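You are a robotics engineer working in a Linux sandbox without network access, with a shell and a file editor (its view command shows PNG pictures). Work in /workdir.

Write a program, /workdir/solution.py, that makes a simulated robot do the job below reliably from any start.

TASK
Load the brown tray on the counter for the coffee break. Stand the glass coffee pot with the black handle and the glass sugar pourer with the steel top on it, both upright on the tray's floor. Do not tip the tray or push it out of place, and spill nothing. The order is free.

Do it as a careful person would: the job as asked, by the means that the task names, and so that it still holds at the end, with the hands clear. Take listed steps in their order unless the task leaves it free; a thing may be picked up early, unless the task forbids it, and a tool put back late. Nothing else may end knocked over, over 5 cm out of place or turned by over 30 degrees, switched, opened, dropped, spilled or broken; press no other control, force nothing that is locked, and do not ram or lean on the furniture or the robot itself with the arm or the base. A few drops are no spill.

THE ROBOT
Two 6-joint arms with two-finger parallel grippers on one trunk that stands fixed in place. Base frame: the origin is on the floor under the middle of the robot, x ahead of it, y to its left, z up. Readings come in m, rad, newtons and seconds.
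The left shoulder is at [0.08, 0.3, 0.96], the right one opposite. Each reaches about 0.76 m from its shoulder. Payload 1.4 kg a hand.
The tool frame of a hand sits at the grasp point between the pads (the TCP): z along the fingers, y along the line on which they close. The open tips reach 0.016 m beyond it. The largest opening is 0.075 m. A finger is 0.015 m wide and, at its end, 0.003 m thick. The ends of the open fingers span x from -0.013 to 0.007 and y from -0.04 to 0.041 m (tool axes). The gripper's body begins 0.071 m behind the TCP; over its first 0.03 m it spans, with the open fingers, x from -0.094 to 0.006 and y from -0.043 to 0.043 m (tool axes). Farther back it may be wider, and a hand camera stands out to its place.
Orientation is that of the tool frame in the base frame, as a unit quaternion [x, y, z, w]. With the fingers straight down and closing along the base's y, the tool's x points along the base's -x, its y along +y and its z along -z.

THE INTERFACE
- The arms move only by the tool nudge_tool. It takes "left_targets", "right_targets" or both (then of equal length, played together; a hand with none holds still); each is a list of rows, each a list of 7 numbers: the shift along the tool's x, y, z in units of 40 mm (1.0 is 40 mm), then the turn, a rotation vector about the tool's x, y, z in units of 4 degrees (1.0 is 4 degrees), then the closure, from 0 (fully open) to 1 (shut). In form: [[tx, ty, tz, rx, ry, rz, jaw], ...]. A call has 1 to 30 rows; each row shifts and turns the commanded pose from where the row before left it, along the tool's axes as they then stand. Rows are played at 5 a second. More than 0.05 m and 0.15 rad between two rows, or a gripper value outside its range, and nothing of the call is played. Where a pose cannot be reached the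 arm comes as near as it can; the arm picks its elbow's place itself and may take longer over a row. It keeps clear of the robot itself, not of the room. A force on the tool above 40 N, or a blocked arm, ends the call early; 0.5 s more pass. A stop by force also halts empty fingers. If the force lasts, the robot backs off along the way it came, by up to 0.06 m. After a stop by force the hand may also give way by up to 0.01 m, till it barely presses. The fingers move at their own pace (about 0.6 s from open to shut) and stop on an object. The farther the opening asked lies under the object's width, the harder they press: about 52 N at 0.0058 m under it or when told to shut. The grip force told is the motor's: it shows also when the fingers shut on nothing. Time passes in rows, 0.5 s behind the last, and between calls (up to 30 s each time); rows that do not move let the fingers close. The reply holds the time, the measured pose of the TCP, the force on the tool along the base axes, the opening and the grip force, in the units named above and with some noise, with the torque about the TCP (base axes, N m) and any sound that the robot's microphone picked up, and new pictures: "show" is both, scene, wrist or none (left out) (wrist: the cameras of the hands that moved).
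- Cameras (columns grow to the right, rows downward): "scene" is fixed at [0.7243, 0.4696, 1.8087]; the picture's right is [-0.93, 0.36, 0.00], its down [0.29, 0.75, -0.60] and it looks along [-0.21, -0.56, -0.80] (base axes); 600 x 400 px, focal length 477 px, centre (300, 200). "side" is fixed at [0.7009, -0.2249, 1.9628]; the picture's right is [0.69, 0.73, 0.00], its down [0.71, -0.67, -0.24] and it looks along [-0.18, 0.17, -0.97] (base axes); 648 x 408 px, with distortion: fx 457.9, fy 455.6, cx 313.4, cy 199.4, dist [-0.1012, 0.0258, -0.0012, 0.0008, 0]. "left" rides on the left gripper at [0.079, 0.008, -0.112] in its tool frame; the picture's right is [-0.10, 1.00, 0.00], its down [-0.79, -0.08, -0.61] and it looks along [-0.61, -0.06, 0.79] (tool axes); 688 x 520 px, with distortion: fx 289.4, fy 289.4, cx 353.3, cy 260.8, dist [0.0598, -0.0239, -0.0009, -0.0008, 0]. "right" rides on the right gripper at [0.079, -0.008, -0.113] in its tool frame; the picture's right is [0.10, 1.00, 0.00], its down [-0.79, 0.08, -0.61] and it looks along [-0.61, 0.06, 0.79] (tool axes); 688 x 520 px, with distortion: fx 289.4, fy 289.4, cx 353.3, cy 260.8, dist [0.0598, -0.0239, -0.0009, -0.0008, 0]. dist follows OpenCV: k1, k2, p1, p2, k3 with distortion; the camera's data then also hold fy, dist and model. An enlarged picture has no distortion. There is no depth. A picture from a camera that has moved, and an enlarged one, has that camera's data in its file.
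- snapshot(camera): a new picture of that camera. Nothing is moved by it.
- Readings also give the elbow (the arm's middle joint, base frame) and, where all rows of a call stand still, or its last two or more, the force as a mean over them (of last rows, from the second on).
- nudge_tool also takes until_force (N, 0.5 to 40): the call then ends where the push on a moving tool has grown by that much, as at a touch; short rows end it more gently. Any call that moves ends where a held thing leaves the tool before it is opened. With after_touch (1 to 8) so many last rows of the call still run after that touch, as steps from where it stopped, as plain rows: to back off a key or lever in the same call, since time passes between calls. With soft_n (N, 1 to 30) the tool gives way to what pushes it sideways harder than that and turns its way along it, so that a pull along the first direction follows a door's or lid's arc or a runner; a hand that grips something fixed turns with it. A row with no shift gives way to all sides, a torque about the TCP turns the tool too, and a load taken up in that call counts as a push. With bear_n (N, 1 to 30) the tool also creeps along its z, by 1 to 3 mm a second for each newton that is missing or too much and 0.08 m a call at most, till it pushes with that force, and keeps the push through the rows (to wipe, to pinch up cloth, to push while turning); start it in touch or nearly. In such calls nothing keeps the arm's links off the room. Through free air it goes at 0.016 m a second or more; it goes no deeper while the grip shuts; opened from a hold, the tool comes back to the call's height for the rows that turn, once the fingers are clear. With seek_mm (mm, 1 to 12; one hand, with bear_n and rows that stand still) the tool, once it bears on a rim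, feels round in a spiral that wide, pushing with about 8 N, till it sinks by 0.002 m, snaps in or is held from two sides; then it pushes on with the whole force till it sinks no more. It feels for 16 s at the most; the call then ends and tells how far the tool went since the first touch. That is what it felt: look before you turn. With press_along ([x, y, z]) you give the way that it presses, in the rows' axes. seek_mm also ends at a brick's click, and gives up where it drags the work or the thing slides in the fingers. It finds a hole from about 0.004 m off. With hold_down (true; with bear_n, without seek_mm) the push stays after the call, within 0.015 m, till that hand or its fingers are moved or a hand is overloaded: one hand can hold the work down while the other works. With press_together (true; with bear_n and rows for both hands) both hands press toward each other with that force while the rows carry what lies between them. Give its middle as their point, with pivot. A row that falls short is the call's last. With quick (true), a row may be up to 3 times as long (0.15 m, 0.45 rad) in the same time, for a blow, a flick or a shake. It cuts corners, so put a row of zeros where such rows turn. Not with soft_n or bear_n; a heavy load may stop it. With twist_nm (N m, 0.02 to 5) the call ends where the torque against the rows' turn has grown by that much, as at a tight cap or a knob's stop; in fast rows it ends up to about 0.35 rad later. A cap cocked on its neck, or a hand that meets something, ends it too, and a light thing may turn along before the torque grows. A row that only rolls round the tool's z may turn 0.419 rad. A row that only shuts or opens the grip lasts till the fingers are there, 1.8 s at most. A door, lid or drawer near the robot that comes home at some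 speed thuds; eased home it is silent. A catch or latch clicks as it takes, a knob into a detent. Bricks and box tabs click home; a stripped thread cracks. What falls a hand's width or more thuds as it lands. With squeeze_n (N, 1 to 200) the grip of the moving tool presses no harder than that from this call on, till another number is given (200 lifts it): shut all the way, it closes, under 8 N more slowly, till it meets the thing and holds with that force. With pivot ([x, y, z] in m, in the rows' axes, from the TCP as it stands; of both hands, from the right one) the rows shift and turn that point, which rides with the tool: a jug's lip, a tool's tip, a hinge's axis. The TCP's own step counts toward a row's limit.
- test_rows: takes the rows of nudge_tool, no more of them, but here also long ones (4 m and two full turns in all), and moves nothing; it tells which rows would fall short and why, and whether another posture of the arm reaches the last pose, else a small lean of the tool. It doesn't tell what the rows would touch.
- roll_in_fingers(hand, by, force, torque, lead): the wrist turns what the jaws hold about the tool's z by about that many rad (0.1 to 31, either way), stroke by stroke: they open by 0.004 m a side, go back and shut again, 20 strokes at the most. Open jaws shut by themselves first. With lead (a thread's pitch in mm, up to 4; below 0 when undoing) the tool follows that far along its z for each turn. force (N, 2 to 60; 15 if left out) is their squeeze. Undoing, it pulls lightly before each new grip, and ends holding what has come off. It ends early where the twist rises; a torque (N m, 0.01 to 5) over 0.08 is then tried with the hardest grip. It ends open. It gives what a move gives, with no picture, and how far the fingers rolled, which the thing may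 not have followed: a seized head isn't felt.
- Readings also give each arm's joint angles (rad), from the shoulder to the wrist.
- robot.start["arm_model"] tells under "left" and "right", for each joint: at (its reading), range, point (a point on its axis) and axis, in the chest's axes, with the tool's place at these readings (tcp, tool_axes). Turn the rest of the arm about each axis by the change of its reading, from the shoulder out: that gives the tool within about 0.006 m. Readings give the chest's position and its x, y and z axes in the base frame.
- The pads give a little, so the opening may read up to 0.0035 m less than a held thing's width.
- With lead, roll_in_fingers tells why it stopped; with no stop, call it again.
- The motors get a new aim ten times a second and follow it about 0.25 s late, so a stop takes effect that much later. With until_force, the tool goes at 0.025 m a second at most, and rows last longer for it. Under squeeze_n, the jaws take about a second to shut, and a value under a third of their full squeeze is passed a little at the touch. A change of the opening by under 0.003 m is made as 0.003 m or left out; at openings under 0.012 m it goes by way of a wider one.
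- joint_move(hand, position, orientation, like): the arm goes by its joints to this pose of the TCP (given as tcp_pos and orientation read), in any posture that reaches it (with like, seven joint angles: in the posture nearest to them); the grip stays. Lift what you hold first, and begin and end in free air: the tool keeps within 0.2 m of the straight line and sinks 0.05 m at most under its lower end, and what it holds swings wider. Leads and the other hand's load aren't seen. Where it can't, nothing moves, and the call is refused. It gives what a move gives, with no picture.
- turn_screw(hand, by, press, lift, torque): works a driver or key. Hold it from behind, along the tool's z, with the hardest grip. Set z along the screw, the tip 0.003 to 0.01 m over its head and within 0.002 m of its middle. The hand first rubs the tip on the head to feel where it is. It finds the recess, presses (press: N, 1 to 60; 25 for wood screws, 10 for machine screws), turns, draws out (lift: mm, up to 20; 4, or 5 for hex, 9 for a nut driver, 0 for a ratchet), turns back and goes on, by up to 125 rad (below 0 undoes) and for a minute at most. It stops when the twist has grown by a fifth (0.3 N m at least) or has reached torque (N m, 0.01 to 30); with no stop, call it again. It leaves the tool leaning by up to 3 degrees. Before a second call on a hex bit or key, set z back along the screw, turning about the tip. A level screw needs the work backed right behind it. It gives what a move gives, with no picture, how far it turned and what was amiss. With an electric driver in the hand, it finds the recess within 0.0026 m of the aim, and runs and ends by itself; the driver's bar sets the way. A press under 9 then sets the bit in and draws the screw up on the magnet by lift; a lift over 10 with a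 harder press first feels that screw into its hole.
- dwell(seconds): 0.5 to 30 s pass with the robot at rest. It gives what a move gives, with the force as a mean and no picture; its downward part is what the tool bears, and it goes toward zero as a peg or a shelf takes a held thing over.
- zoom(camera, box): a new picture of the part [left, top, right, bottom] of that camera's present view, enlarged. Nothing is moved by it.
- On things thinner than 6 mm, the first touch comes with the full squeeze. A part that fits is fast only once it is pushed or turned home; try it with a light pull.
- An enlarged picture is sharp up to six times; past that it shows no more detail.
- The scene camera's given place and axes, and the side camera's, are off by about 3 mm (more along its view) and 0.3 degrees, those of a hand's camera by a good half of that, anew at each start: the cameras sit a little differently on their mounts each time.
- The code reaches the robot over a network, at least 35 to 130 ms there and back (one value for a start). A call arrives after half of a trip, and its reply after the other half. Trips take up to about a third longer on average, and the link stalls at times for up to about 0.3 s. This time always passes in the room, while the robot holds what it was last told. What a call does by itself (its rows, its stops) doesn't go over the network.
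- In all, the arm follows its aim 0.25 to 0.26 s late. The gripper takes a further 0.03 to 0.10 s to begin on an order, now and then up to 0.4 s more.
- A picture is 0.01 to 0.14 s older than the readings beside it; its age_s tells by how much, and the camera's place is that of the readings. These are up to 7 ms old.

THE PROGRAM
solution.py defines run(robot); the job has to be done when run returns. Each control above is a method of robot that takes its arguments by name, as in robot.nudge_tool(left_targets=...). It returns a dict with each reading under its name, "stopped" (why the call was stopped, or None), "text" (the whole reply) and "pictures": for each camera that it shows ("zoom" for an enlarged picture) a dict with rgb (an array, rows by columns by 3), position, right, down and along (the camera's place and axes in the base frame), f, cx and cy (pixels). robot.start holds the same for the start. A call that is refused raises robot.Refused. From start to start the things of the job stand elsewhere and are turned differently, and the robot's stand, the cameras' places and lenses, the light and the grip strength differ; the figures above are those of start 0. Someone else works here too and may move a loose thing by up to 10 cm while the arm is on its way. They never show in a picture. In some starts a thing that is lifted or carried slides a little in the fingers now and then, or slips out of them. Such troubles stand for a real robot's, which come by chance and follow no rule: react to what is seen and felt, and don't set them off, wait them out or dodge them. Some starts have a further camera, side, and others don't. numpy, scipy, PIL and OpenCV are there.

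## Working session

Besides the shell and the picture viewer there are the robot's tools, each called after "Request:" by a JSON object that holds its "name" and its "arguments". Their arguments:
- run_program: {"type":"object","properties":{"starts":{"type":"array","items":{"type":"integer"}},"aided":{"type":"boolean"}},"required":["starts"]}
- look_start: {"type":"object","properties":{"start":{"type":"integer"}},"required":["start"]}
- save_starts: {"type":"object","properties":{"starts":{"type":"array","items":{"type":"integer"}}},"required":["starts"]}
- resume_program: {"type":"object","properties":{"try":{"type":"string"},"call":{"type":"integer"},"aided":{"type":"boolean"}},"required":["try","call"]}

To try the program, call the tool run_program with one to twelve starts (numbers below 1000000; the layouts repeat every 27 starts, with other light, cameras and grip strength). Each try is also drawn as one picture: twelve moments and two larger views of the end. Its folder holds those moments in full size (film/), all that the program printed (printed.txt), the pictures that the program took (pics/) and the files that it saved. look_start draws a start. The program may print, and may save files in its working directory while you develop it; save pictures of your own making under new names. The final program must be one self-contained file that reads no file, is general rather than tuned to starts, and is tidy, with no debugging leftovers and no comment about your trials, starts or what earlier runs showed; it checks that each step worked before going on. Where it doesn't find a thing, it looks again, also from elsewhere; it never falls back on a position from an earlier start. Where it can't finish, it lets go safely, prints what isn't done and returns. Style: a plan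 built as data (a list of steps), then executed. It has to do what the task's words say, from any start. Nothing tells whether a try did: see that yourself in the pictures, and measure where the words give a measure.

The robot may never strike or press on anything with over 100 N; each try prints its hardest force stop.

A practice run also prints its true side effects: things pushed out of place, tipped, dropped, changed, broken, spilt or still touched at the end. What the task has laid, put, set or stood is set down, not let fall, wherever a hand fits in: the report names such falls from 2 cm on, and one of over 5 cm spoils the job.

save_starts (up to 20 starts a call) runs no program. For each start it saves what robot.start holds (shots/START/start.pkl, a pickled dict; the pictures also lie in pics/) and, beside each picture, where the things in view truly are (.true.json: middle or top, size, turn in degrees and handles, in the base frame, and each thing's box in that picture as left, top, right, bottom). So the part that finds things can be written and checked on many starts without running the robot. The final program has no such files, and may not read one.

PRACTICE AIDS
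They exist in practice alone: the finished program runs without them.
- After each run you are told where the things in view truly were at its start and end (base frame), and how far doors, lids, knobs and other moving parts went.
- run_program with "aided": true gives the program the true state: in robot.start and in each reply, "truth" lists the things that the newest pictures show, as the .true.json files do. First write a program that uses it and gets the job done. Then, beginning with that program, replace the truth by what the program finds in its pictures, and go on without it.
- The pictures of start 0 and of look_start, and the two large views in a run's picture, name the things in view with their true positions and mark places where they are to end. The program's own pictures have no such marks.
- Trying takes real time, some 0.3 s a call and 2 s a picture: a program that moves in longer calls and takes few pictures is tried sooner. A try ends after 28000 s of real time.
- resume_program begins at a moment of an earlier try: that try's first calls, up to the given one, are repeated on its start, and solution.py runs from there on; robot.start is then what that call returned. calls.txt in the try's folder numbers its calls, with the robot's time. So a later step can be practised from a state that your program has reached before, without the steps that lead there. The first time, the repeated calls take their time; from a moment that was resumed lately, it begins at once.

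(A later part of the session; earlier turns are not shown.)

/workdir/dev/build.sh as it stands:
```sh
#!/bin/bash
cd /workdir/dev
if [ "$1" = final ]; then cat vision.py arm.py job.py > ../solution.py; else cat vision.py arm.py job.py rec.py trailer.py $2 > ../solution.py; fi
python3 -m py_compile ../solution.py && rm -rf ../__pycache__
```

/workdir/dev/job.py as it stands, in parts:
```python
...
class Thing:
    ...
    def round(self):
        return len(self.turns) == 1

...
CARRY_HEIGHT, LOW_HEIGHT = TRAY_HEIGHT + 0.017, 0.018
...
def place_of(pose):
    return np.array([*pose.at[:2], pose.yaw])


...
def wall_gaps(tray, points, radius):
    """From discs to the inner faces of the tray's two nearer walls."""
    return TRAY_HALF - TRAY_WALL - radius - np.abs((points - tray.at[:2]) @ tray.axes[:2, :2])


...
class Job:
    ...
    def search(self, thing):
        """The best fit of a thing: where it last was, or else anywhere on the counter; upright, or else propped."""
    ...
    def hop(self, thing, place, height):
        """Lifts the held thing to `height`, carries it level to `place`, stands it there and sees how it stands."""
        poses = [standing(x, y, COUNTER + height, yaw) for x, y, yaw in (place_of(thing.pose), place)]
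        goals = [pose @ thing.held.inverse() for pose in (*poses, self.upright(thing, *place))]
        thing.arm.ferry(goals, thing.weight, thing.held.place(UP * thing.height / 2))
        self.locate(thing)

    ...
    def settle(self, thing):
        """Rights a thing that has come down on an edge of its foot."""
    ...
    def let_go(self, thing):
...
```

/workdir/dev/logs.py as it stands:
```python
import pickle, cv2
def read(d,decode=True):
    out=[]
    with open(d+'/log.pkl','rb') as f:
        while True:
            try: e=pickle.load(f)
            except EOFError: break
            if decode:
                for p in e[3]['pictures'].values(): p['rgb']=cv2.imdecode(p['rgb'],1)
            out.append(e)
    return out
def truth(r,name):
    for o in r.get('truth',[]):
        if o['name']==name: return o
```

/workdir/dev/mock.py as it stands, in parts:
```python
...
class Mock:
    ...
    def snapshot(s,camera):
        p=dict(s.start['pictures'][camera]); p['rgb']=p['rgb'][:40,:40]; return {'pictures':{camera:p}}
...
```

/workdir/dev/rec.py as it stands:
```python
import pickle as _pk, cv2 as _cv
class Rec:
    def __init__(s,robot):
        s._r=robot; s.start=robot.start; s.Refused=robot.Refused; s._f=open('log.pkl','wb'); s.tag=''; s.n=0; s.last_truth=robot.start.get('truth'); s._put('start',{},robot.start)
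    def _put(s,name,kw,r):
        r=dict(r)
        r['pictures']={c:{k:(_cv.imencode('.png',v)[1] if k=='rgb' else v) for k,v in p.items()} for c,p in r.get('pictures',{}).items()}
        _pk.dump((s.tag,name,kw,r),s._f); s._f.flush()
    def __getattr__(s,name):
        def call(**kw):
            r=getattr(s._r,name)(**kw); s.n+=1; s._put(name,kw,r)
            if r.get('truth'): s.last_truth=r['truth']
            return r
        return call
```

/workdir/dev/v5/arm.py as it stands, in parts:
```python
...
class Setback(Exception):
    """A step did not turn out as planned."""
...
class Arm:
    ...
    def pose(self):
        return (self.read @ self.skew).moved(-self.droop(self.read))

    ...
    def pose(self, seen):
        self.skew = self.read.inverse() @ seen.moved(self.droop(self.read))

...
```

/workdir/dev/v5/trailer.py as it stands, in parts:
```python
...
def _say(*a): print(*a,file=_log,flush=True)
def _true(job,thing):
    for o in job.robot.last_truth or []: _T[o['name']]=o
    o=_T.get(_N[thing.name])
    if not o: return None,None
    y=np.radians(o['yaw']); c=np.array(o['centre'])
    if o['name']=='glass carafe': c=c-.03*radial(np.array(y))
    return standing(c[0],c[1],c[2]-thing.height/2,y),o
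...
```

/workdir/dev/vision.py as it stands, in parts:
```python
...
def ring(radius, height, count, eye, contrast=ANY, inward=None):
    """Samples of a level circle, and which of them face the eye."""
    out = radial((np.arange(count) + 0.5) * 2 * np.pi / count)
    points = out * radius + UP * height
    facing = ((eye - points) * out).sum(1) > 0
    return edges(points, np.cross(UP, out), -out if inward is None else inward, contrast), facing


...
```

```bash
cd /workdir/dev; grep -n "" ../runs/034_start68/diag.txt | grep -v "sight" | head -90 | cut -c1-210
```

```text
1:   move miss [ 0.4 -0.1  0.3  0.2 -0.   0.1] #2
2:   move miss [ 0.1 -0.1 -0.   0.1 -0.  -0.1] #4
3:SURVEY  #4
8:CHOOSE coffee pot #15
9:   grip (0.078, 0.118, 44) spot [622.3  54.2] 160
10:APPROACH coffee pot #15
11:   move miss [-0.2 -0.9  0.3 -0.1 -0.1 -0.2] #16
12:   home [0.7] skew [0.  0.  1.6 0.  0.  0. ]
13:   move miss [-0.4  1.4  1.  -0.2 -0.2 -0.1] #18
14:   home [0.73] skew [ 0.   0.  -0.1  0.   0.   0. ]
15:   move miss [ 0.7  1.2  1.2  0.1 -0.1  0.1] #20
16:   home [0.73] skew [ 0.   0.  -0.8  0.   0.   0. ]
17:   move miss [ 0.2  0.3  1.3 -0.2  0.1 -0.1] #22
18:   home [0.68] skew [ 0.   0.  -1.4  0.   0.   0. ]
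19:   move miss [ 0.  -0.2  0.9 -0.1 -0.2  0.2] #24
20:   home [0.86] skew [ 0.   0.  -1.7  0.   0.   0. ]
21:GRASP coffee pot #25
22:   hold L0.82 L0.82 d [0. 0. 0. 0. 0.] w 0.0168 err [37.5 -5.4 14.7] yaw 0.6 lean 29.9/30 foot 0.872
23:BRING_NEAR coffee pot #27
24:SETTLE coffee pot #27
25:   move miss [ 3.1  0.1  6.2  0.1 -1.4 -0.2] #28
26:   hold L0.82 L0.82 d [-0.2 -0.2 -0.3 -0.2 -0. ] w 0.0168 err [ -0.7   1.3 -10.9] yaw 0.7 lean 1.4/2 foot 0.909
28:   located err [-7.1  0.3 -1.2] yaw 0.7 lean 1.4/2 foot 0.909 to spot [   0.8 -163.8]
29:   GAPS planned [16. 13.] true [-146.9   -1.8] other 295 tray err [-2.9  0.   0. ] y
30:LET_GO coffee pot #31
31:   move miss [-2.   0.8 -2.2  0.2  0.5 -0. ] #33
32:   move miss [-0.9 -0.1 -1.6 -0.2  0.6 -0.1] #34
33:  SETBACK the coffee pot needs a new grip [] err [-6.1 -0.7  0.8] yaw 0.7 lean 1.4/0 foot 0.910
34:LET_GO coffee pot #34
35:   move miss [ 0.3 -0.1 -0.1 -0.   0.1  0. ] #36
36:SURVEY  #36
40:CHOOSE coffee pot #42
41:   grip (0.065, 0.107, 72) spot [622.3  54.2] 160
42:APPROACH coffee pot #42
43:   move miss [ 0.6 -1.  -2.4 -0.2  0.2  0.2] #43
45:   home [0.74] skew [-11.2  -2.3   4.7   2.   -1.1   0.8]
46:   move miss [ 0.3 -0.2 -0.7 -0.2  0.3 -0.3] #47
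48:   home [0.71] skew [-10.7  -3.7   4.7   1.9  -1.    0.3]
49:   move miss [ 0.7  0.3  0.3  0.3 -0.1  0.1] #51
50:   home [0.69] skew [-10.4  -3.5   5.    1.9  -0.8   0.4]
51:   move miss [-0.8  0.6 -1.8  0.2  0.3 -0.2] #53
52:   home [0.69] skew [-9.7 -4.2  5.   1.9 -0.8  0.4]
53:   move miss [ 0.   0.2  1.2 -0.1 -0.1  0.2] #55
54:   home [0.63] skew [-8.1 -3.8  6.3  1.7 -0.3  0.4]
55:GRASP coffee pot #56
56:   hold L0.53 L0.53 d [0. 0. 0. 0. 0.] w 0.0160 err [-7.4 -1.5  0.2] yaw 0.1 lean 0.8/0 foot 0.910
57:BRING_NEAR coffee pot #58
60:PUT_IN coffee pot #62
61:  SETBACK stopped in row 13 (left hand): the held thing left the tool; the commanded pose is now the measured one [] err [15.2 23.6  0.2] yaw 8.1 lean 0.8/0 foot 0.910
62:LET_GO coffee pot #63
63:   move miss [ 0.3 -1.6  2.  -0.2 -0.1  0.3] #66
64:   move miss [-0.1  0.2  1.9  0.1 -0.1 -0.4] #67
65:SURVEY  #67
73:CHOOSE coffee pot #82
74:   grip (0.065, 0.107, 72) spot [622.2  50.6] 159
75:APPROACH coffee pot #82
76:   move miss [-1.1 -0.2 -1.6  0.1 -0.1  0.1] #83
78:   home [0.72] skew [-11.6  -2.1   4.3   2.   -1.2   0.9]
79:   move miss [-0.7  0.   0.4  0.2  0.   0.1] #87
81:   home [0.65] skew [-10.5  -3.4   4.5   1.8  -1.2   0.5]
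82:   move miss [ 0.  -0.3  1.3 -0.1 -0.2  0.1] #91
83:   home [0.58] skew [-10.2  -3.2   4.5   1.9  -1.1   0.7]
84:   move miss [-1.3  0.2 -2.5  0.1  0.3 -0.2] #93
85:   move miss [ 1.3 -0.1  3.1 -0.3 -0.5  0. ] #94
86:   move miss [-0.1 -0.   0.6 -0.2  0.   0. ] #95
87:   home [0.55] skew [-10.   -3.2   4.9   1.8  -1.1   0.8]
88:   move miss [ 0.9  0.2  1.7  0.1 -0.2 -0.1] #97
89:   home [0.49] skew [-7.6 -3.7  7.2  1.7  0.1  0.5]
90:GRASP coffee pot #98
91:   hold L0.55 L0.55 d [0. 0. 0. 0. 0.] w 0.0160 err [-6.8 -1.3  0.2] yaw -0.1 lean 0.7/0 foot 0.910
92:BRING_NEAR coffee pot #100
95:PUT_IN coffee pot #104
96:  SETBACK stopped in row 17 (left hand): the held thing left the tool; the commanded pose is now the measured one [] err [  0.8 207.4  16.2] yaw 57.9 lean 0.7/90 foot 0.885
97:LET_GO coffee pot #105
98:   move miss [-0.1 -1.1 -0.7 -0.1  0.3  0. ] #108
99:   move miss [-0.9 -0.6 -1.6  0.1  0.1 -0.1] #109
100:SURVEY  #109
120:   move miss [-1.   0.  -0.4  0.2  0.2 -0.2] #148
139:   move miss [-0.1  0.4  0.7 -0.1  0.2  0.3] #186
140:   move miss [-16.6  -6.4  -4.7  -1.8   4.3   0.2] #187
157:   move miss [ 0.5 -0.9 -1.2  0.  -0.3  0. ] #221
158:  SETBACK the coffee pot is not to be seen [] 
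159:   move miss [-0.1  0.4  0.6  0.  -0.2 -0. ] #222
160:   move miss [ 0.  -1.  -1.7 -0.1 -0.2 -0.1] #223
161:SURVEY  #223
179:   move miss [ 0.3 -0.3 -0.6 -0.1  0.1  0.1] #258
198:   move miss [ 0.6  0.2  0.9 -0.1 -0.1  0. ] #296
199:   move miss [-16.7  -6.6  -4.7  -1.7   4.2   0.2] #297
218:   move miss [ 0.4 -0.9 -0.2  0.2 -0.3 -0. ] #335
219:  SETBACK the coffee pot is not to be seen [] 
```

View /workdir/runs/034_start68/film.png

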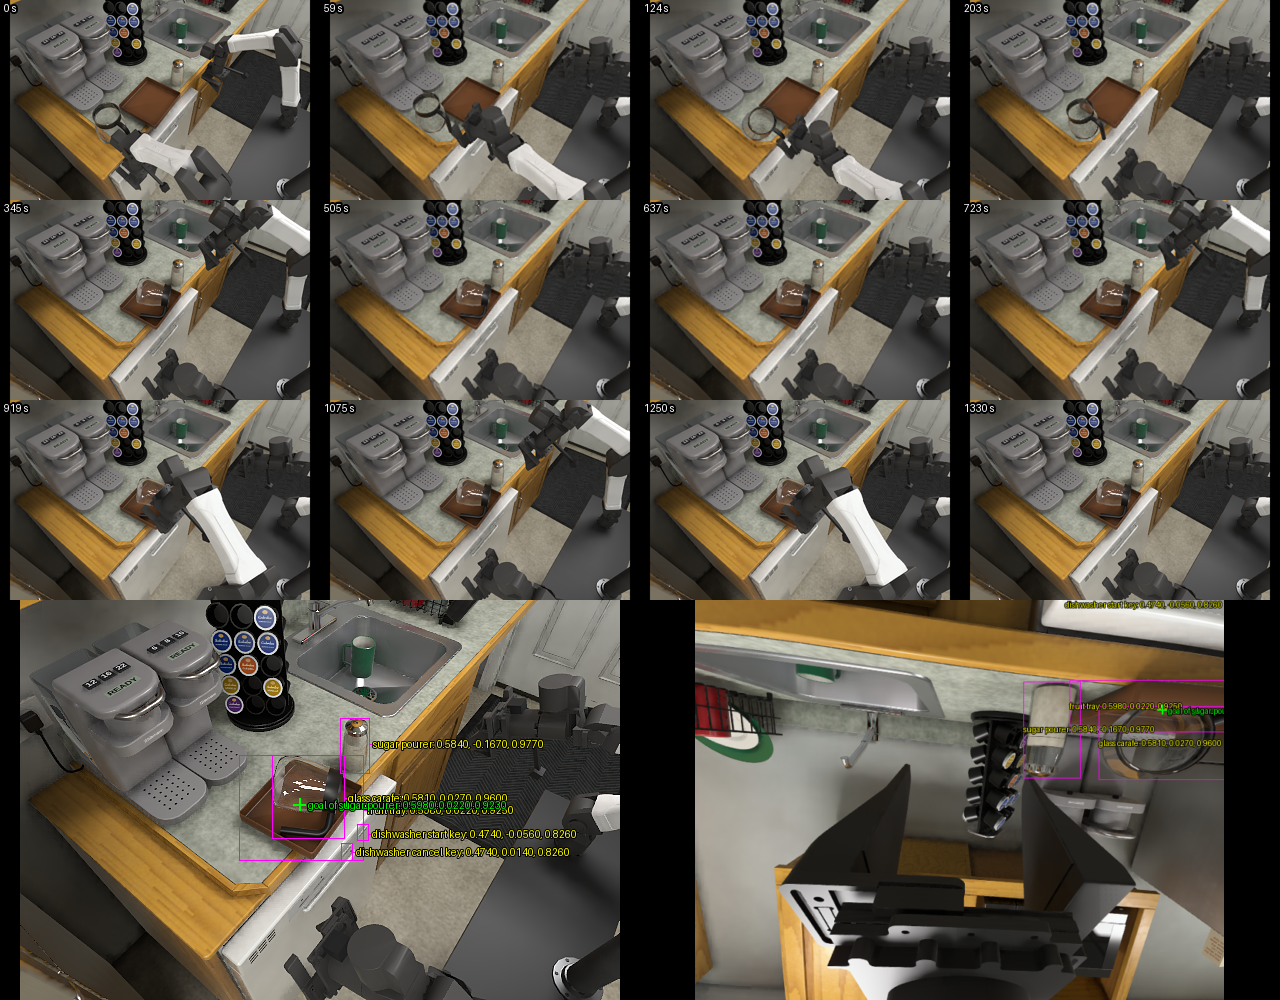

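```bash
cd /workdir/dev; cat > grip.py <<'E'
from logs import *
import glob,re,sys,numpy as np
rows=[]
for d in sorted(glob.glob('../runs/029*')+glob.glob('../runs/03*')):
    try: L=read(d,False)
    except Exception as e: continue
    F={s:[r[s+'_finger_force'] for t,n,kw,r in L if t.startswith('grasp') and n=='nudge_tool' and s+'_targets' in kw] for s in('left','right')}
    t=open(d+'/diag.txt').read()
    ev=[]
    who=''
    for line in t.split('\n'):
        if line.startswith('GRASP'): who=line.split()[1][0]; ev.append('|'+who)
        m=re.search(r'ferry miss \[(.*?)\]',line)
        if m: f=m.group(1).split(); ev.append('%.0f/%.1f'%(float(f[2]),float(f[4])))
        m=re.search(r'stopped in row (\d+).*left the tool',line)
        if m: ev.append('OUT%s'%m.group(1))
    if F['left']: rows.append((F['left'][0],F['right'][:1],d[8:],' '.join(ev)))
for r in sorted(rows): print(*r)
E
python3 grip.py
```

```text
49.9 [50.1] 029_start25 |c 1/-0.1 |s -2/0.4
50.1 [49.9] 030_start26 |c -27/4.4 |c -3/0.5 0/0.4 |s OUT18 |s -2/0.3
50.3 [] 034_start68 |c |c OUT13 |c OUT17
50.9 [] 033_start68 |c OUT10
51.2 [51.1] 030_start16 |c -23/3.5 |c -3/0.6 -9/1.2 |s -1/-0.6 0/-0.3
51.3 [51.0] 029_start16 |c -1/-0.1 |s -1/-0.4 0/0.0
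51.8 [52.1] 033_start78 |c -1/0.3 |s 0/0.4 -0/0.3
52.2 [51.9] 031_start54 |c 1/0.1 |s -0/-0.3 -1/-0.1
52.2 [51.9] 031_start60 |c 2/-0.3 |s -0/-0.6 -0/0.1
52.6 [53.4] 031_start56 |c -3/0.2 |s -2/0.3
53.0 [53.1] 031_start57 |c -1/0.2 |s -3/0.1
53.1 [52.9] 031_start62 |c -1/-0.2 1/0.2 |s 0/-0.1
53.9 [53.8] 031_start59 |c 0/0.0 |s -4/0.6 -8/0.9
54.0 [53.2] 031_start63 |c -3/0.4 |s -4/0.6
54.0 [53.7] 033_start74 |c -1/-0.0 |s OUT11 -12/1.7
54.5 [54.6] 029_start7 |c OUT9 |c -4/0.7 |s -0/-0.1
55.0 [54.7] 029_start31 |c -3/0.8 2/0.9 |s -59/11.7 OUT8
56.0 [56.1] 033_start71 |c 1/-0.1 |s 0/0.3 -2/0.5
56.6 [55.1] 031_start64 |c -34/5.8 |c OUT9 |c -1/0.6 |s -0/-0.1
56.9 [57.3] 031_start67 |c 0/0.3 |s 0/-0.2 0/-0.2
57.1 [57.0] 033_start72 |c -25/4.5 |c -1/0.3 |s -3/0.6 -5/0.7
58.0 [58.3] 033_start73 |c 0/-0.1 |s 0/0.2
58.7 [58.9] 031_start66 |c -0/0.1 |s -0/-0.2 -2/0.2
59.2 [58.3] 031_start65 |c -0/-0.0 |s -64/11.2
59.2 [59.0] 030_start21 |c -20/3.4 |c 1/0.1 -1/0.2 |s -0/-0.3 0/-0.2
59.4 [58.8] 033_start77 |c -3/0.1 |s -0/-0.0 -2/0.2
59.8 [59.5] 033_start69 |c -0/0.3 |s -0/0.1
60.3 [60.0] 033_start76 |c 0/0.0 |s 0/-0.0 -0/0.1
60.4 [60.5] 031_start55 |c -0/0.1 |s -2/0.1 -2/-0.1
```

```bash
cd /workdir/dev; cat > exp_cycle.py <<'E'

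# practice only: repeats the usual carry, in and out of the tray, and notes how a thing lands after a slip
import sys as _sys, io as _io
_put=Job.put_in; _n={}; CYCLES={'coffee pot':5,'sugar pourer':4}
class _End(Exception): pass
def _state(job,t):
    job.robot.snapshot(camera='side'); p,o=_true(job,t); tr=_true(job,job.tray)[1]
    return o,'%s c %s tilt %d yaw %d tray %s %d'%(t.name,o['centre'],o['tilt'],o['yaw'],tr['centre'],tr['yaw'])
def _try(self,t,place,tag):
    a=place_of(t.pose); _n[t.name]=_n.get(t.name,0)+1
    try: self.hop(t,place,CARRY_HEIGHT)
    except Setback as s:
        o,txt=_state(self,t); tcp=t.arm.pose@t.held
        _say('EVENT',tag,'#%d'%self.robot.n,str(s)[:17],'gap %.0f'%(1e3*wall_gaps(self.tray.pose,tcp.at[:2],0).min()),txt)
        if o['tilt']>60 or o['centre'][2]<.9: raise _End()
        raise
    if not t.well_held:
        o,txt=_state(self,t); _say('EVENT',tag,'#%d'%self.robot.n,'slid',txt)
        self.settle(t); self.let_go(t); raise Setback('slid')
    _say('HOPOK',t.name)
def put_in(self,t):
    if not hasattr(t,'home'): t.home=place_of(t.pose)
    while _n.get(t.name,0)<2*CYCLES[t.name]:
        if wall_gaps(self.tray.pose,t.pose.at[:2],0).min()<0: _try(self,t,t.spot,'in')
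        else: _try(self,t,np.r_[t.home[:2],t.start[2] if t.round else t.home[2]],'out')
    _put(self,t)
Job.put_in=put_in
_survey=Job.survey
def survey(self,t):
    _survey(self,t)
    for e in self.things:
        if _n.get(e.name,0)<2*CYCLES[e.name]: e.loaded=False
Job.survey=survey
SETBACKS=14
_run3=run
def run(robot):
    out=_sys.stdout; _sys.stdout=_io.StringIO()
    try: _run3(robot)
    except _End: pass
    finally: _sys.stdout=out
E
./build.sh dev exp_cycle.py
```

```text
(no output)
```

Request:
{"name": "run_program", "arguments": {"starts": [7,10,26,31,64,65,72,74], "aided": true}}

```text
start 7: the program ran to its end; ended at 366 s after 205 calls; force stops 0; side effects: none; picture: runs/035_start7/film.png
truly, at the start (base frame, m): glass carafe middle [0.602, 0.24, 0.982], turned 180.0 degrees; fruit tray middle [0.624, 0.041, 0.925], turned 176.0 degrees; sugar pourer middle [0.584, -0.148, 0.977], turned -95.0 degrees; dishwasher start key middle [0.474, -0.056, 0.826], slid to -0.0 (shut 0.0, open 0.002); dishwasher cancel key middle [0.474, 0.014, 0.826], slid to -0.0 (shut 0.0, open 0.002); spoon middle [0.726, -0.518, 0.751], turned -80.0 degrees
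truly, at the end (base frame, m): glass carafe middle [0.634, 0.076, 0.986], turned 156.0 degrees; fruit tray middle [0.624, 0.041, 0.925], turned 176.0 degrees; sugar pourer middle [0.564, 0.001, 0.981], turned -81.0 degrees; dishwasher start key middle [0.474, -0.056, 0.826], slid to -0.0 (shut 0.0, open 0.002); dishwasher cancel key middle [0.474, 0.014, 0.826], slid to -0.0 (shut 0.0, open 0.002)
truly, parts that move: dishwasher start key slides from 0 (shut) to 2 (open) mm: -0 at the start, -0 to -0 on the way, -0 at the end; dishwasher cancel key slides from 0 (shut) to 2 (open) mm: -0 at the start, -0 to -0 on the way, -0 at the end; carafe brewer lid turns from 0 (shut) to 75 (open) degrees: -0 at the start, -0 to -0 on the way, -0 at the end; carafe brewer twelve oz key slides from 0 (shut) to 2 (open) mm: -0 at the start, -0 to -0 on the way, -0 at the end; carafe brewer sixteen oz key slides from 0 (shut) to 2 (open) mm: -0 at the start, -0 to -0 on the way, -0 at the end; carafe brewer twenty-two oz key slides from 0 (shut) to 2 (open) mm: -0 at the start, -0 to -0 on the way, -0 at the end; pod brewer lid turns from 0 (shut) to 75 (open) degrees: -0 at the start, -0 to -0 on the way, -0 at the end; pod brewer six oz key slides from 0 (shut) to 2 (open) mm: -0 at the start, -0 to -0 on the way, -0 at the end

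start 10: the program ran to its end; ended at 433 s after 237 calls; force stops 0; side effects: fruit tray was pushed out of place; picture: runs/035_start10/film.png
truly, at the start (base frame, m): glass carafe middle [0.602, 0.19, 0.982], turned 180.0 degrees; fruit tray middle [0.611, -0.092, 0.925], turned 4.0 degrees; sugar pourer middle [0.567, -0.274, 0.977], turned -53.0 degrees; dishwasher cancel key middle [0.474, -0.036, 0.826], slid to -0.0 (shut 0.0, open 0.002)
truly, at the end (base frame, m): glass carafe middle [0.632, -0.001, 0.986], turned 154.0 degrees; fruit tray middle [0.621, -0.03, 0.925], turned -7.0 degrees; sugar pourer middle [0.564, -0.064, 0.981], turned -35.0 degrees; dishwasher start key middle [0.474, -0.106, 0.826], slid to -0.0 (shut 0.0, open 0.002); dishwasher cancel key middle [0.474, -0.036, 0.826], slid to -0.0 (shut 0.0, open 0.002)
truly, parts that move: dishwasher cancel key slides from 0 (shut) to 2 (open) mm: -0 at the start, -0 to -0 on the way, -0 at the end; dishwasher start key slides from 0 (shut) to 2 (open) mm: -0 at the start, -0 to -0 on the way, -0 at the end; carafe brewer lid turns from 0 (shut) to 75 (open) degrees: -0 at the start, -0 to -0 on the way, -0 at the end; carafe brewer twelve oz key slides from 0 (shut) to 2 (open) mm: -0 at the start, -0 to -0 on the way, -0 at the end; carafe brewer sixteen oz key slides from 0 (shut) to 2 (open) mm: -0 at the start, -0 to -0 on the way, -0 at the end; carafe brewer twenty-two oz key slides from 0 (shut) to 2 (open) mm: -0 at the start, -0 to -0 on the way, -0 at the end; pod brewer lid turns from 0 (shut) to 75 (open) degrees: -0 at the start, -0 to -0 on the way, -0 at the end; pod brewer six oz key slides from 0 (shut) to 2 (open) mm: -0 at the start, -0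 to -0 on the way, -0 at the end

start 26: the program ran to its end; ended at 314 s after 162 calls; force stops 0; side effects: none; picture: runs/035_start26/film.png
truly, at the start (base frame, m): glass carafe middle [0.602, 0.19, 0.982], turned 180.0 degrees; fruit tray middle [0.632, -0.039, 0.925], turned 6.0 degrees; sugar pourer middle [0.691, -0.26, 0.977], turned -40.0 degrees; dishwasher start key middle [0.474, -0.106, 0.826], slid to -0.0 (shut 0.0, open 0.002); dishwasher cancel key middle [0.474, -0.036, 0.826], slid to -0.0 (shut 0.0, open 0.002)
truly, at the end (base frame, m): glass carafe middle [0.64, -0.003, 0.986], turned 163.0 degrees; fruit tray middle [0.632, -0.039, 0.925], turned 6.0 degrees; sugar pourer middle [0.587, -0.089, 0.981], turned -20.0 degrees; dishwasher start key middle [0.474, -0.106, 0.826], slid to -0.0 (shut 0.0, open 0.002); dishwasher cancel key middle [0.474, -0.036, 0.826], slid to -0.0 (shut 0.0, open 0.002)
truly, parts that move: dishwasher start key slides from 0 (shut) to 2 (open) mm: -0 at the start, -0 to -0 on the way, -0 at the end; dishwasher cancel key slides from 0 (shut) to 2 (open) mm: -0 at the start, -0 to -0 on the way, -0 at the end; carafe brewer lid turns from 0 (shut) to 75 (open) degrees: -0 at the start, -0 to -0 on the way, -0 at the end; carafe brewer twelve oz key slides from 0 (shut) to 2 (open) mm: -0 at the start, -0 to -0 on the way, -0 at the end; carafe brewer sixteen oz key slides from 0 (shut) to 2 (open) mm: -0 at the start, -0 to -0 on the way, -0 at the end; carafe brewer twenty-two oz key slides from 0 (shut) to 2 (open) mm: -0 at the start, -0 to -0 on the way, -0 at the end; pod brewer lid turns from 0 (shut) to 75 (open) degrees: -0 at the start, -0 to -0 on the way, -0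 at the end; pod brewer six oz key slides from 0 (shut) to 2 (open) mm: -0 at the start, -0 to -0 on the way, -0 at the end

start 31: the program ran to its end; ended at 435 s after 227 calls; force stops 0; side effects: none; picture: runs/035_start31/film.png
truly, at the start (base frame, m): glass carafe middle [0.602, 0.14, 0.982], turned 180.0 degrees; fruit tray middle [0.649, -0.212, 0.925], turned 0.0 degrees; sugar pourer middle [0.666, -0.397, 0.977], turned -177.0 degrees; dishwasher start key middle [0.474, -0.156, 0.826], slid to -0.0 (shut 0.0, open 0.002); dishwasher cancel key middle [0.474, -0.086, 0.826], slid to -0.0 (shut 0.0, open 0.002)
truly, at the end (base frame, m): glass carafe middle [0.627, -0.175, 0.986], turned 155.0 degrees; fruit tray middle [0.65, -0.21, 0.925], turned 0.0 degrees; sugar pourer middle [0.591, -0.265, 0.981], turned -156.0 degrees; dishwasher start key middle [0.474, -0.156, 0.826], slid to -0.0 (shut 0.0, open 0.002); dishwasher cancel key middle [0.474, -0.086, 0.826], slid to -0.0 (shut 0.0, open 0.002)
truly, parts that move: dishwasher start key slides from 0 (shut) to 2 (open) mm: -0 at the start, -0 to -0 on the way, -0 at the end; dishwasher cancel key slides from 0 (shut) to 2 (open) mm: -0 at the start, -0 to -0 on the way, -0 at the end; carafe brewer lid turns from 0 (shut) to 75 (open) degrees: -0 at the start, -0 to -0 on the way, -0 at the end; carafe brewer twelve oz key slides from 0 (shut) to 2 (open) mm: -0 at the start, -0 to -0 on the way, -0 at the end; carafe brewer sixteen oz key slides from 0 (shut) to 2 (open) mm: -0 at the start, -0 to -0 on the way, -0 at the end; carafe brewer twenty-two oz key slides from 0 (shut) to 2 (open) mm: -0 at the start, -0 to -0 on the way, -0 at the end; pod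 brewer lid turns from 0 (shut) to 75 (open) degrees: -0 at the start, -0 to -0 on the way, -0 at the end; pod brewer six oz key slides from 0 (shut) to 2 (open) mm: -0 at the start, -0 to -0 on the way, -0 at the end

start 64: the program ran to its end; ended at 366 s after 193 calls; force stops 0; side effects: none; picture: runs/035_start64/film.png
truly, at the start (base frame, m): glass carafe middle [0.602, 0.19, 0.982], turned 180.0 degrees; fruit tray middle [0.611, -0.092, 0.925], turned 4.0 degrees; sugar pourer middle [0.567, -0.274, 0.977], turned -53.0 degrees; dishwasher start key middle [0.474, -0.106, 0.826], slid to -0.0 (shut 0.0, open 0.002); dishwasher cancel key middle [0.474, -0.036, 0.826], slid to -0.0 (shut 0.0, open 0.002)
truly, at the end (base frame, m): glass carafe middle [0.616, -0.059, 0.986], turned 166.0 degrees; fruit tray middle [0.611, -0.092, 0.925], turned 4.0 degrees; sugar pourer middle [0.561, -0.139, 0.981], turned -48.0 degrees; dishwasher start key middle [0.474, -0.106, 0.826], slid to -0.0 (shut 0.0, open 0.002); dishwasher cancel key middle [0.474, -0.036, 0.826], slid to -0.0 (shut 0.0, open 0.002)
truly, parts that move: dishwasher start key slides from 0 (shut) to 2 (open) mm: -0 at the start, -0 to -0 on the way, -0 at the end; dishwasher cancel key slides from 0 (shut) to 2 (open) mm: -0 at the start, -0 to -0 on the way, -0 at the end; carafe brewer lid turns from 0 (shut) to 75 (open) degrees: -0 at the start, -0 to -0 on the way, -0 at the end; carafe brewer sixteen oz key slides from 0 (shut) to 2 (open) mm: -0 at the start, -0 to -0 on the way, -0 at the end; carafe brewer twenty-two oz key slides from 0 (shut) to 2 (open) mm: -0 at the start, -0 to -0 on the way, -0 at the end; pod brewer lid turns from 0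 (shut) to 75 (open) degrees: -0 at the start, -0 to -0 on the way, -0 at the end; pod brewer six oz key slides from 0 (shut) to 2 (open) mm: -0 at the start, -0 to -0 on the way, -0 at the end; pod brewer eight oz key slides from 0 (shut) to 2 (open) mm: -0 at the start, -0 to -0 on the way, -0 at the end

start 65: the program ran to its end; ended at 68 s after 39 calls; force stops 0; side effects: carafe tipped; picture: runs/035_start65/film.png
truly, at the start (base frame, m): glass carafe middle [0.602, 0.19, 0.982], turned 180.0 degrees; fruit tray middle [0.633, -0.01, 0.925], turned -179.0 degrees; sugar pourer middle [0.632, -0.193, 0.977], turned -173.0 degrees; dishwasher start key middle [0.474, -0.106, 0.826], slid to -0.0 (shut 0.0, open 0.002); dishwasher cancel key middle [0.474, -0.036, 0.826], slid to -0.0 (shut 0.0, open 0.002)
truly, at the end (base frame, m): glass carafe middle [0.608, -0.001, 0.959], turned 131.0 degrees; fruit tray middle [0.628, -0.01, 0.925], turned -179.0 degrees; sugar pourer middle [0.632, -0.193, 0.977], turned -173.0 degrees; dishwasher start key middle [0.474, -0.106, 0.826], slid to -0.0 (shut 0.0, open 0.002); dishwasher cancel key middle [0.474, -0.036, 0.826], slid to -0.0 (shut 0.0, open 0.002); pod brewer lid middle [0.905, -0.004, 1.215], turned to -0.0 degrees (shut 0.0, open 75.0); carafe brewer lid middle [0.905, 0.138, 1.215], turned to -0.0 degrees (shut 0.0, open 75.0); pod brewer middle [0.962, -0.005, 1.055], turned -90.0 degrees; carafe brewer middle [0.962, 0.137, 1.055], turned -90.0 degrees; morning roast coffee pod middle [0.848, -0.226, 1.147], turned -149.0 degrees; vanilla coffee pod middle [0.848, -0.226, 1.024], turned -148.0 degrees; caramel coffee pod middle [0.894, -0.197, 1.085], turned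 -148.0 degrees; morning roast coffee pod middle [0.895, -0.197, 1.147], turned -148.0 degrees; morning roast coffee pod middle [0.848, -0.226, 1.208], turned -148.0 degrees; morning roast coffee pod middle [0.941, -0.168, 1.085], turned -148.0 degrees; morning roast coffee pod middle [0.941, -0.168, 1.147], turned -148.0 degrees
truly, parts that move: dishwasher start key slides from 0 (shut) to 2 (open) mm: -0 at the start, -0 to -0 on the way, -0 at the end; dishwasher cancel key slides from 0 (shut) to 2 (open) mm: -0 at the start, -0 to -0 on the way, -0 at the end; carafe brewer lid turns from 0 (shut) to 75 (open) degrees: -0 at the start, -0 to -0 on the way, -0 at the end; pod brewer lid turns from 0 (shut) to 75 (open) degrees: -0 at the start, -0 to -0 on the way, -0 at the end

start 72: the program ran to its end; ended at 452 s after 234 calls; force stops 0; side effects: none; picture: runs/035_start72/film.png
truly, at the start (base frame, m): glass carafe middle [0.602, 0.19, 0.982], turned 180.0 degrees; fruit tray middle [0.625, -0.069, 0.925], turned 93.0 degrees; sugar pourer middle [0.577, -0.375, 0.977], turned -80.0 degrees; dishwasher start key middle [0.474, -0.106, 0.826], slid to -0.0 (shut 0.0, open 0.002); dishwasher cancel key middle [0.474, -0.036, 0.826], slid to -0.0 (shut 0.0, open 0.002)
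truly, at the end (base frame, m): glass carafe middle [0.625, -0.024, 0.986], turned 154.0 degrees; fruit tray middle [0.625, -0.069, 0.925], turned 93.0 degrees; sugar pourer middle [0.59, -0.129, 0.981], turned -38.0 degrees; dishwasher start key middle [0.474, -0.106, 0.826], slid to -0.0 (shut 0.0, open 0.002); dishwasher cancel key middle [0.474, -0.036, 0.826], slid to -0.0 (shut 0.0, open 0.002)
truly, parts that move: dishwasher start key slides from 0 (shut) to 2 (open) mm: -0 at the start, -0 to -0 on the way, -0 at the end; dishwasher cancel key slides from 0 (shut) to 2 (open) mm: -0 at the start, -0 to -0 on the way, -0 at the end; carafe brewer lid turns from 0 (shut) to 75 (open) degrees: -0 at the start, -0 to -0 on the way, -0 at the end; carafe brewer twelve oz key slides from 0 (shut) to 2 (open) mm: -0 at the start, -0 to -0 on the way, -0 at the end; carafe brewer sixteen oz key slides from 0 (shut) to 2 (open) mm: -0 at the start, -0 to -0 on the way, -0 at the end; carafe brewer twenty-two oz key slides from 0 (shut) to 2 (open) mm: -0 at the start, -0 to -0 on the way, -0 at the end; pod brewer lid turns from 0 (shut) to 75 (open) degrees: -0 at the start, -0 to -0 on the way, -0 at the end; pod brewer six oz key slides from 0 (shut) to 2 (open) mm: -0 at the start, -0 to -0 on the way, -0 at the end

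start 74: the program ran to its end; ended at 382 s after 196 calls; force stops 0; side effects: none; picture: runs/035_start74/film.png
truly, at the start (base frame, m): glass carafe middle [0.602, 0.19, 0.982], turned 180.0 degrees; fruit tray middle [0.64, -0.03, 0.925], turned -90.0 degrees; sugar pourer middle [0.691, -0.257, 0.977], turned -179.0 degrees; dishwasher start key middle [0.474, -0.106, 0.826], slid to -0.0 (shut 0.0, open 0.002); dishwasher cancel key middle [0.474, -0.036, 0.826], slid to -0.0 (shut 0.0, open 0.002)
truly, at the end (base frame, m): glass carafe middle [0.642, 0.013, 0.986], turned 151.0 degrees; fruit tray middle [0.64, -0.03, 0.925], turned -90.0 degrees; sugar pourer middle [0.596, -0.09, 0.981], turned -169.0 degrees; dishwasher start key middle [0.474, -0.106, 0.826], slid to -0.0 (shut 0.0, open 0.002); dishwasher cancel key middle [0.474, -0.036, 0.826], slid to -0.0 (shut 0.0, open 0.002)
truly, parts that move: dishwasher start key slides from 0 (shut) to 2 (open) mm: -0 at the start, -0 to -0 on the way, -0 at the end; dishwasher cancel key slides from 0 (shut) to 2 (open) mm: -0 at the start, -0 to -0 on the way, -0 at the end; carafe brewer lid turns from 0 (shut) to 75 (open) degrees: -0 at the start, -0 to -0 on the way, -0 at the end; pod brewer lid turns from 0 (shut) to 75 (open) degrees: -0 at the start, -0 to -0 on the way, -0 at the end; pod carousel rack turns from 0 (shut) to 360 (open) degrees: -0 at the start, -0 to -0 on the way, -0 at the end
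```

```bash
cd /workdir/dev; for d in ../runs/035_*; do echo "== $d ok: pot $(grep -c 'HOPOK coffee' $d/diag.txt) pourer $(grep -c 'HOPOK sugar' $d/diag.txt)"; grep -E "EVENT|SETBACK" $d/diag.txt | grep -v "has moved" | cut -c1-150; done; python3 grip.py | grep 035
```

```text
== ../runs/035_start10 ok: pot 10 pourer 6
  SETBACK the coffee pot needs a new grip [] err [-0.6  2.   0.2] yaw 0.3 lean 0.7/0 foot 0.910
EVENT in #150 slid sugar pourer c [0.572, -0.151, 0.982] tilt 11 yaw -37 tray [0.621, -0.03, 0.925] -7
EVENT in #226 slid sugar pourer c [0.562, -0.064, 0.982] tilt 1 yaw -35 tray [0.621, -0.03, 0.925] -7
== ../runs/035_start26 ok: pot 10 pourer 8
== ../runs/035_start31 ok: pot 9 pourer 6
EVENT out #84 slid coffee pot c [0.611, -0.016, 1.0] tilt 15 yaw 166 tray [0.649, -0.211, 0.925] 0
  SETBACK the coffee pot does not stand flat [] err [39.1 -1.7 12.4] yaw 3.0 lean 11.7/15 foot 0.907
EVENT in #148 stopped in row 8  gap -90 sugar pourer c [0.66, -0.394, 0.978] tilt 0 yaw -177 tray [0.65, -0.21, 0.925] 0
  SETBACK the sugar pourer needs a new grip [] err [-10.7   4.1   1.4] yaw 0.0 lean 1.4/0 foot 0.910
EVENT in #216 slid sugar pourer c [0.591, -0.264, 0.982] tilt 0 yaw -156 tray [0.65, -0.21, 0.925] 0
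== ../runs/035_start64 ok: pot 10 pourer 7
EVENT in #120 stopped in row 9  gap -82 sugar pourer c [0.567, -0.27, 0.977] tilt 0 yaw -62 tray [0.611, -0.092, 0.925] 4
== ../runs/035_start65 ok: pot 0 pourer 0
EVENT in #39 stopped in row 18 gap 62 coffee pot c [0.608, -0.001, 0.96] tilt 91 yaw 131 tray [0.628, -0.01, 0.925] -179
== ../runs/035_start7 ok: pot 10 pourer 7
EVENT in #134 stopped in row 8  gap -88 sugar pourer c [0.585, -0.15, 0.977] tilt 0 yaw -97 tray [0.624, 0.041, 0.925] 176
== ../runs/035_start72 ok: pot 10 pourer 8
  SETBACK the coffee pot needs a new grip [] err [-1.8 -1.   0.5] yaw -1.4 lean 1.5/0 foot 0.910
  SETBACK the sugar pourer needs a new grip [] err [ 2.3 -2.   0.6] yaw 0.0 lean 0.2/0 foot 0.910
== ../runs/035_start74 ok: pot 10 pourer 7
EVENT out #136 slid sugar pourer c [0.659, -0.199, 0.978] tilt 2 yaw 172 tray [0.64, -0.03, 0.925] -90
50.0 [49.9] 035_start26 |c -1/0.5 -7/1.1 0/0.1 -1/0.1 1/-0.2 -1/0.2 1/-0.1 -1/0.2 1/0.0 -1/-0.0 1/-0.1 |s -0/-0.1 -2/0.1 2/-0.4 -2/-0.1 2/-0.3 -7/1.0 0/-0.1 -2/0.4 1/-0.1 -2/0.4
53.9 [53.8] 035_start74 |c -3/0.3 -1/-0.1 -0/-0.3 -2/-0.1 0/-0.2 -1/0.1 1/-0.2 -1/0.1 1/-0.4 -1/-0.2 0/-0.2 |s -3/0.3 -4/0.6 -5/0.5 -1/0.0 -5/0.3 |s -1/0.0 -2/-0.0 -1/0.0 0/-0.3 -1/-0.1
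54.7 [55.3] 035_start7 |c -3/0.4 2/-0.4 -3/0.6 1/-0.3 -2/0.7 2/-0.4 -2/0.7 1/0.0 -2/0.5 1/-0.2 -2/0.6 |s |s 0/-0.5 -4/0.1 -0/-0.5 -0/-0.0 -0/-0.3 -4/0.7 -0/0.1 0/-0.1
54.9 [55.2] 035_start31 |c -0/0.1 -4/0.8 -4/0.4 -1/0.6 0/0.4 2/0.0 -2/0.5 -4/1.2 -4/0.5 -5/1.2 -1/0.3 -20/2.8 -17/2.0 -5/0.5 -9/1.2 |s |s -2/0.2 1/-0.3 -2/-0.0 2/-0.0 -13/2.1 1/0.5 -6/1.1
55.7 [55.9] 035_start64 |c -0/0.0 -0/0.1 -0/0.1 0/0.1 -0/0.1 -0/0.1 -0/0.2 0/0.1 -0/0.3 -0/0.3 -1/-0.0 -0/0.2 |s |s -7/1.0 0/-0.2 -0/-0.2 -3/0.5 -1/0.2 0/0.2 -0/0.1 -0/-0.0
56.3 [55.8] 035_start10 |c -31/5.4 |c -2/0.3 -1/0.3 -2/0.6 -0/-0.0 -1/0.2 0/0.0 -0/0.2 -1/0.1 -0/0.3 -0/0.0 -0/0.0 |s -68/12.8 |s -0/-0.4 0/-0.2 -3/0.2 -2/0.2 -6/1.0 -0/0.1 -8/1.2
56.7 [56.7] 035_start72 |c -29/5.0 |c -2/0.5 1/0.0 -1/0.6 1/-0.1 -2/0.7 1/-0.1 -2/0.6 1/-0.2 -2/0.5 1/-0.0 -1/0.2 |s -42/7.4 |s 0/0.1 -0/-0.1 -6/0.8 0/-0.1 -0/-0.0 -0/-0.0 0/0.1 -0/-0.1 -8/1.3
59.4 [] 035_start65 |c
```

```bash
cd /workdir/dev; nproc; python3 -c "import numba" 2>&1 | tail -1; which gcc cc g++ clang; cat > drop.py <<'E'
"""Rough rigid-body model of the pot falling out of the fingers, for comparing ways to carry it."""
import numpy as np,sys
from scipy.spatial.transform import Rotation as R
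from multiprocessing import Pool
m=.34; C=np.array([.015,0,.07]); I=m*np.array([.0036,.0046,.0031]); g=9.81
a=np.arange(16)*np.pi/8; ring=lambda r,z:np.c_[r*np.cos(a),r*np.sin(a),np.full(16,z)]
P=np.r_[ring(.053,0),ring(.0585,.012),ring(.051,.143),[[.116,0,.032],[.1,0,.032],[.108,0,.11]]]-C
G=np.array([.088,0,.125])-C
def sim(args):
    tilt,yaw,H,fres,pip,mu,seed=args
    rng=np.random.default_rng(seed); d=np.linspace(-.1,.078,24); n=len(d)      # centre's way past the wall (wall at y=0, tray at y<0)
    rot=R.from_euler('z',yaw,degrees=True)*R.from_euler('y',tilt,degrees=True); Q=np.tile(rot.as_matrix(),(n,1,1))
    x=np.c_[np.zeros(n),-d,np.full(n,H+.053*abs(np.sin(np.radians(tilt))))]+Q@C
    v=np.zeros((n,3)); v[:,1]=-.1*np.sin(np.pi*np.clip((d+.11)/.19,0,1))**.5; w=np.zeros((n,3)); vh=v.copy()
    g0=x+Q@G; side=Q[:,:,1].copy(); held=np.ones(n,bool); dt=5e-4; hz=np.zeros(n); hv=np.zeros(n)
    rx=np.linspace(-.09,.09,25)
    for k in range(2400):
        F=np.tile([0,0,-m*g],(n,1)); T=np.zeros((n,3))
        r=np.einsum('nij,pj->npi',Q,P); pos=r+x[:,None]
        pen=np.where(pos[...,1]<0,.004,0)-pos[...,2]; nor=np.zeros_like(r); nor[...,2]=1
        rp=np.stack([rx,0*rx,0*rx+.03],-1)[None]-x[:,None]; l=np.einsum('nji,npj->npi',Q,rp)+C; rad=np.hypot(l[...,0],l[...,1])+1e-9
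        pb,ps=l[...,2],.056-rad; p2=np.where(l[...,2]<.14,np.minimum(pb,ps),-1)
        nl=np.where((pb<ps)[...,None],[0,0,1.],np.stack([-l[...,0]/rad,-l[...,1]/rad,0*rad],-1))
        r=np.concatenate([r,rp],1); pen=np.concatenate([pen,p2],1); nor=np.concatenate([nor,np.einsum('nij,npj->npi',Q,nl)],1)
        on=pen>0; cnt=np.maximum(on.sum(1,keepdims=True),1)
        vel=v[:,None]+np.cross(w[:,None],r); vn=(vel*nor).sum(-1); vt=vel-vn[...,None]*nor
        N=np.maximum(on*m*.5/cnt**.7*(pen/.005**2-2*vn/.005),0); s=np.linalg.norm(vt,axis=-1)+1e-9
        f=N[...,None]*nor-(np.minimum(mu*N,on*.1*m/dt/cnt*s)/s)[...,None]*vt
        F+=f.sum(1); T+=np.cross(r,f).sum(1)
        hv+=dt*(81*(.033-hz)-14*hv); hz+=dt*hv
        rg=Q@G; hp=g0+vh*k*dt; hp[:,2]+=hz; rel=v+np.cross(w,rg)-vh; rel[:,2]-=hv
        out=held&(hp[:,2]-(x+rg)[:,2]>.04); held&=~out
        s=np.linalg.norm(rel,axis=1,keepdims=True)+1e-9; f=-np.minimum(fres,50*s)*rel/s
        f+=side*(-300*((x+rg-hp)*side).sum(1)-15*(rel*side).sum(1))[:,None]
        f*=held[:,None]; f[:,2]-=out*pip/dt; F+=f; T+=np.cross(rg,f)
        T+=held[:,None]*(3*np.cross(Q[:,:,1],side)-.1*(w-side*(w*side).sum(1,keepdims=True)))
        v+=dt*F/m; wl=np.einsum('nji,nj->ni',Q,w); wl+=dt*(np.einsum('nji,nj->ni',Q,T)-np.cross(wl,I*wl))/I; w=np.einsum('nij,nj->ni',Q,wl)
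        x+=dt*v; Q=R.from_rotvec(w*dt).as_matrix()@Q
    lean=np.degrees(np.arccos(np.clip(Q[:,2,2],-1,1))); foot=x-Q@C
    return ''.join('X' if t>50 else '/' if t>7 else '.' for t in lean),round(1e3*foot[0,0]),[int(t) for t in np.degrees(np.arctan2(Q[:,1,2],Q[:,0,2]))[lean>50]%360][:3]
if __name__=='__main__':
    J=eval(sys.argv[1])
    with Pool() as p:
        for j,r in zip(J,p.map(sim,J)): print(j[:-1],*r)
E
export OMP_NUM_THREADS=1; time python3 drop.py "[(0,165,.047,f,p,mu,0) for f in(.05,.3,.6,1.2) for p in(0,.05) for mu in(.4,1)]"
```

```text
2
ModuleNotFoundError: No module named 'numba'
(0, 165, 0.047, 0.05, 0, 0.4) ......XXXXXXXXXXXXX/.... -1 [117, 100, 95]
(0, 165, 0.047, 0.05, 0, 1) ......XXXXXXXXXXXXX/.... -1 [119, 108, 101]
(0, 165, 0.047, 0.05, 0.05, 0.4) ......XXXXXXXXXXXXXX.... 1 [113, 107, 97]
(0, 165, 0.047, 0.05, 0.05, 1) ......XXXXXXXXXXXXXX.... 1 [113, 109, 101]
(0, 165, 0.047, 0.3, 0, 0.4) ......XXXXXXXXXXXXXX.... 1 [113, 93, 94]
(0, 165, 0.047, 0.3, 0, 1) ......XXXXXXXXXXXXX/.... -5 [116, 99, 101]
(0, 165, 0.047, 0.3, 0.05, 0.4) ......XXXXXXXXXXXXXX.... 4 [110, 103, 97]
(0, 165, 0.047, 0.3, 0.05, 1) ......XXXXXXXXXXXXXX.... -2 [110, 104, 102]
(0, 165, 0.047, 0.6, 0, 0.4) ......XXXXXXXXXXXXXX.... -3 [107, 104, 93]
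(0, 165, 0.047, 0.6, 0, 1) ......XXXXXXXXXXXXXX.... -10 [108, 106, 99]
(0, 165, 0.047, 0.6, 0.05, 0.4) ......XXXXXXXXXXXXXX.... -1 [105, 89, 95]
(0, 165, 0.047, 0.6, 0.05, 1) ......XXXXXXXXXXXXXX.... -10 [107, 95, 92]
(0, 165, 0.047, 1.2, 0, 0.4) ....../XXXXXXXXXXX/..... -16 [266, 94, 95]
(0, 165, 0.047, 1.2, 0, 1) ....../XXXXXXXXXXXX/.... -21 [104, 98, 93]
(0, 165, 0.047, 1.2, 0.05, 0.4) ......X/XXXXXXXXXX/..... -12 [263, 87, 91]
(0, 165, 0.047, 1.2, 0.05, 1) ....../XXXXXXXXXXXX..... -21 [91, 90, 98]which: no gcc in (/usr/local/sbin:/usr/local/bin:/usr/sbin:/usr/bin:/sbin:/bin)
which: no cc in (/usr/local/sbin:/usr/local/bin:/usr/sbin:/usr/bin:/sbin:/bin)
which: no g++ in (/usr/local/sbin:/usr/local/bin:/usr/sbin:/usr/bin:/sbin:/bin)
which: no clang in (/usr/local/sbin:/usr/local/bin:/usr/sbin:/usr/bin:/sbin:/bin)

real	0m12.339s
user	0m23.731s
sys	0m0.084s
```

```bash
cd /workdir/dev; export OMP_NUM_THREADS=1; python3 drop.py "[(t,y,H,f,0,.8,0) for f in(.6,1.5) for t,y,H in((0,165,.047),(0,165,.033),(9,165,.047),(0,135,.047),(0,110,.047),(0,205,.047),(-8,165,.047))]"
```

```text
(0, 165, 0.047, 0.6, 0, 0.8) ......XXXXXXXXXXXXXX.... -9 [108, 106, 98]
(0, 165, 0.033, 0.6, 0, 0.8) ........///////////..... -6 []
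(9, 165, 0.047, 0.6, 0, 0.8) ......XXXXXXXXXXXXX/.... -13 [100, 95, 93]
(0, 135, 0.047, 0.6, 0, 0.8) ......XXXXXXXXXX/XXX.... -7 [88, 90, 87]
(0, 110, 0.047, 0.6, 0, 0.8) ....../XXXX/////////.... -3 [60, 61, 57]
(0, 205, 0.047, 0.6, 0, 0.8) .....XXXXXXXXXXXXXXX.... -8 [133, 122, 117]
(-8, 165, 0.047, 0.6, 0, 0.8) ......XXXXXXXXXXXXX..... -12 [120, 117, 113]
(0, 165, 0.047, 1.5, 0, 0.8) ......//XXXXXXXXX....... -26 [248, 266, 271]
(0, 165, 0.033, 1.5, 0, 0.8) ......////./............ -18 []
(9, 165, 0.047, 1.5, 0, 0.8) ......//XXXXXXXXX/...... -35 [261, 265, 257]
(0, 135, 0.047, 1.5, 0, 0.8) ......////////////////.. -21 []
(0, 110, 0.047, 1.5, 0, 0.8) .......////////////////. -12 []
(0, 205, 0.047, 1.5, 0, 0.8) .....//XXXXXXXXXXXX..... -23 [106, 98, 271]
(-8, 165, 0.047, 1.5, 0, 0.8) ......//XXXXXXXXXXX..... -28 [246, 101, 249]
```

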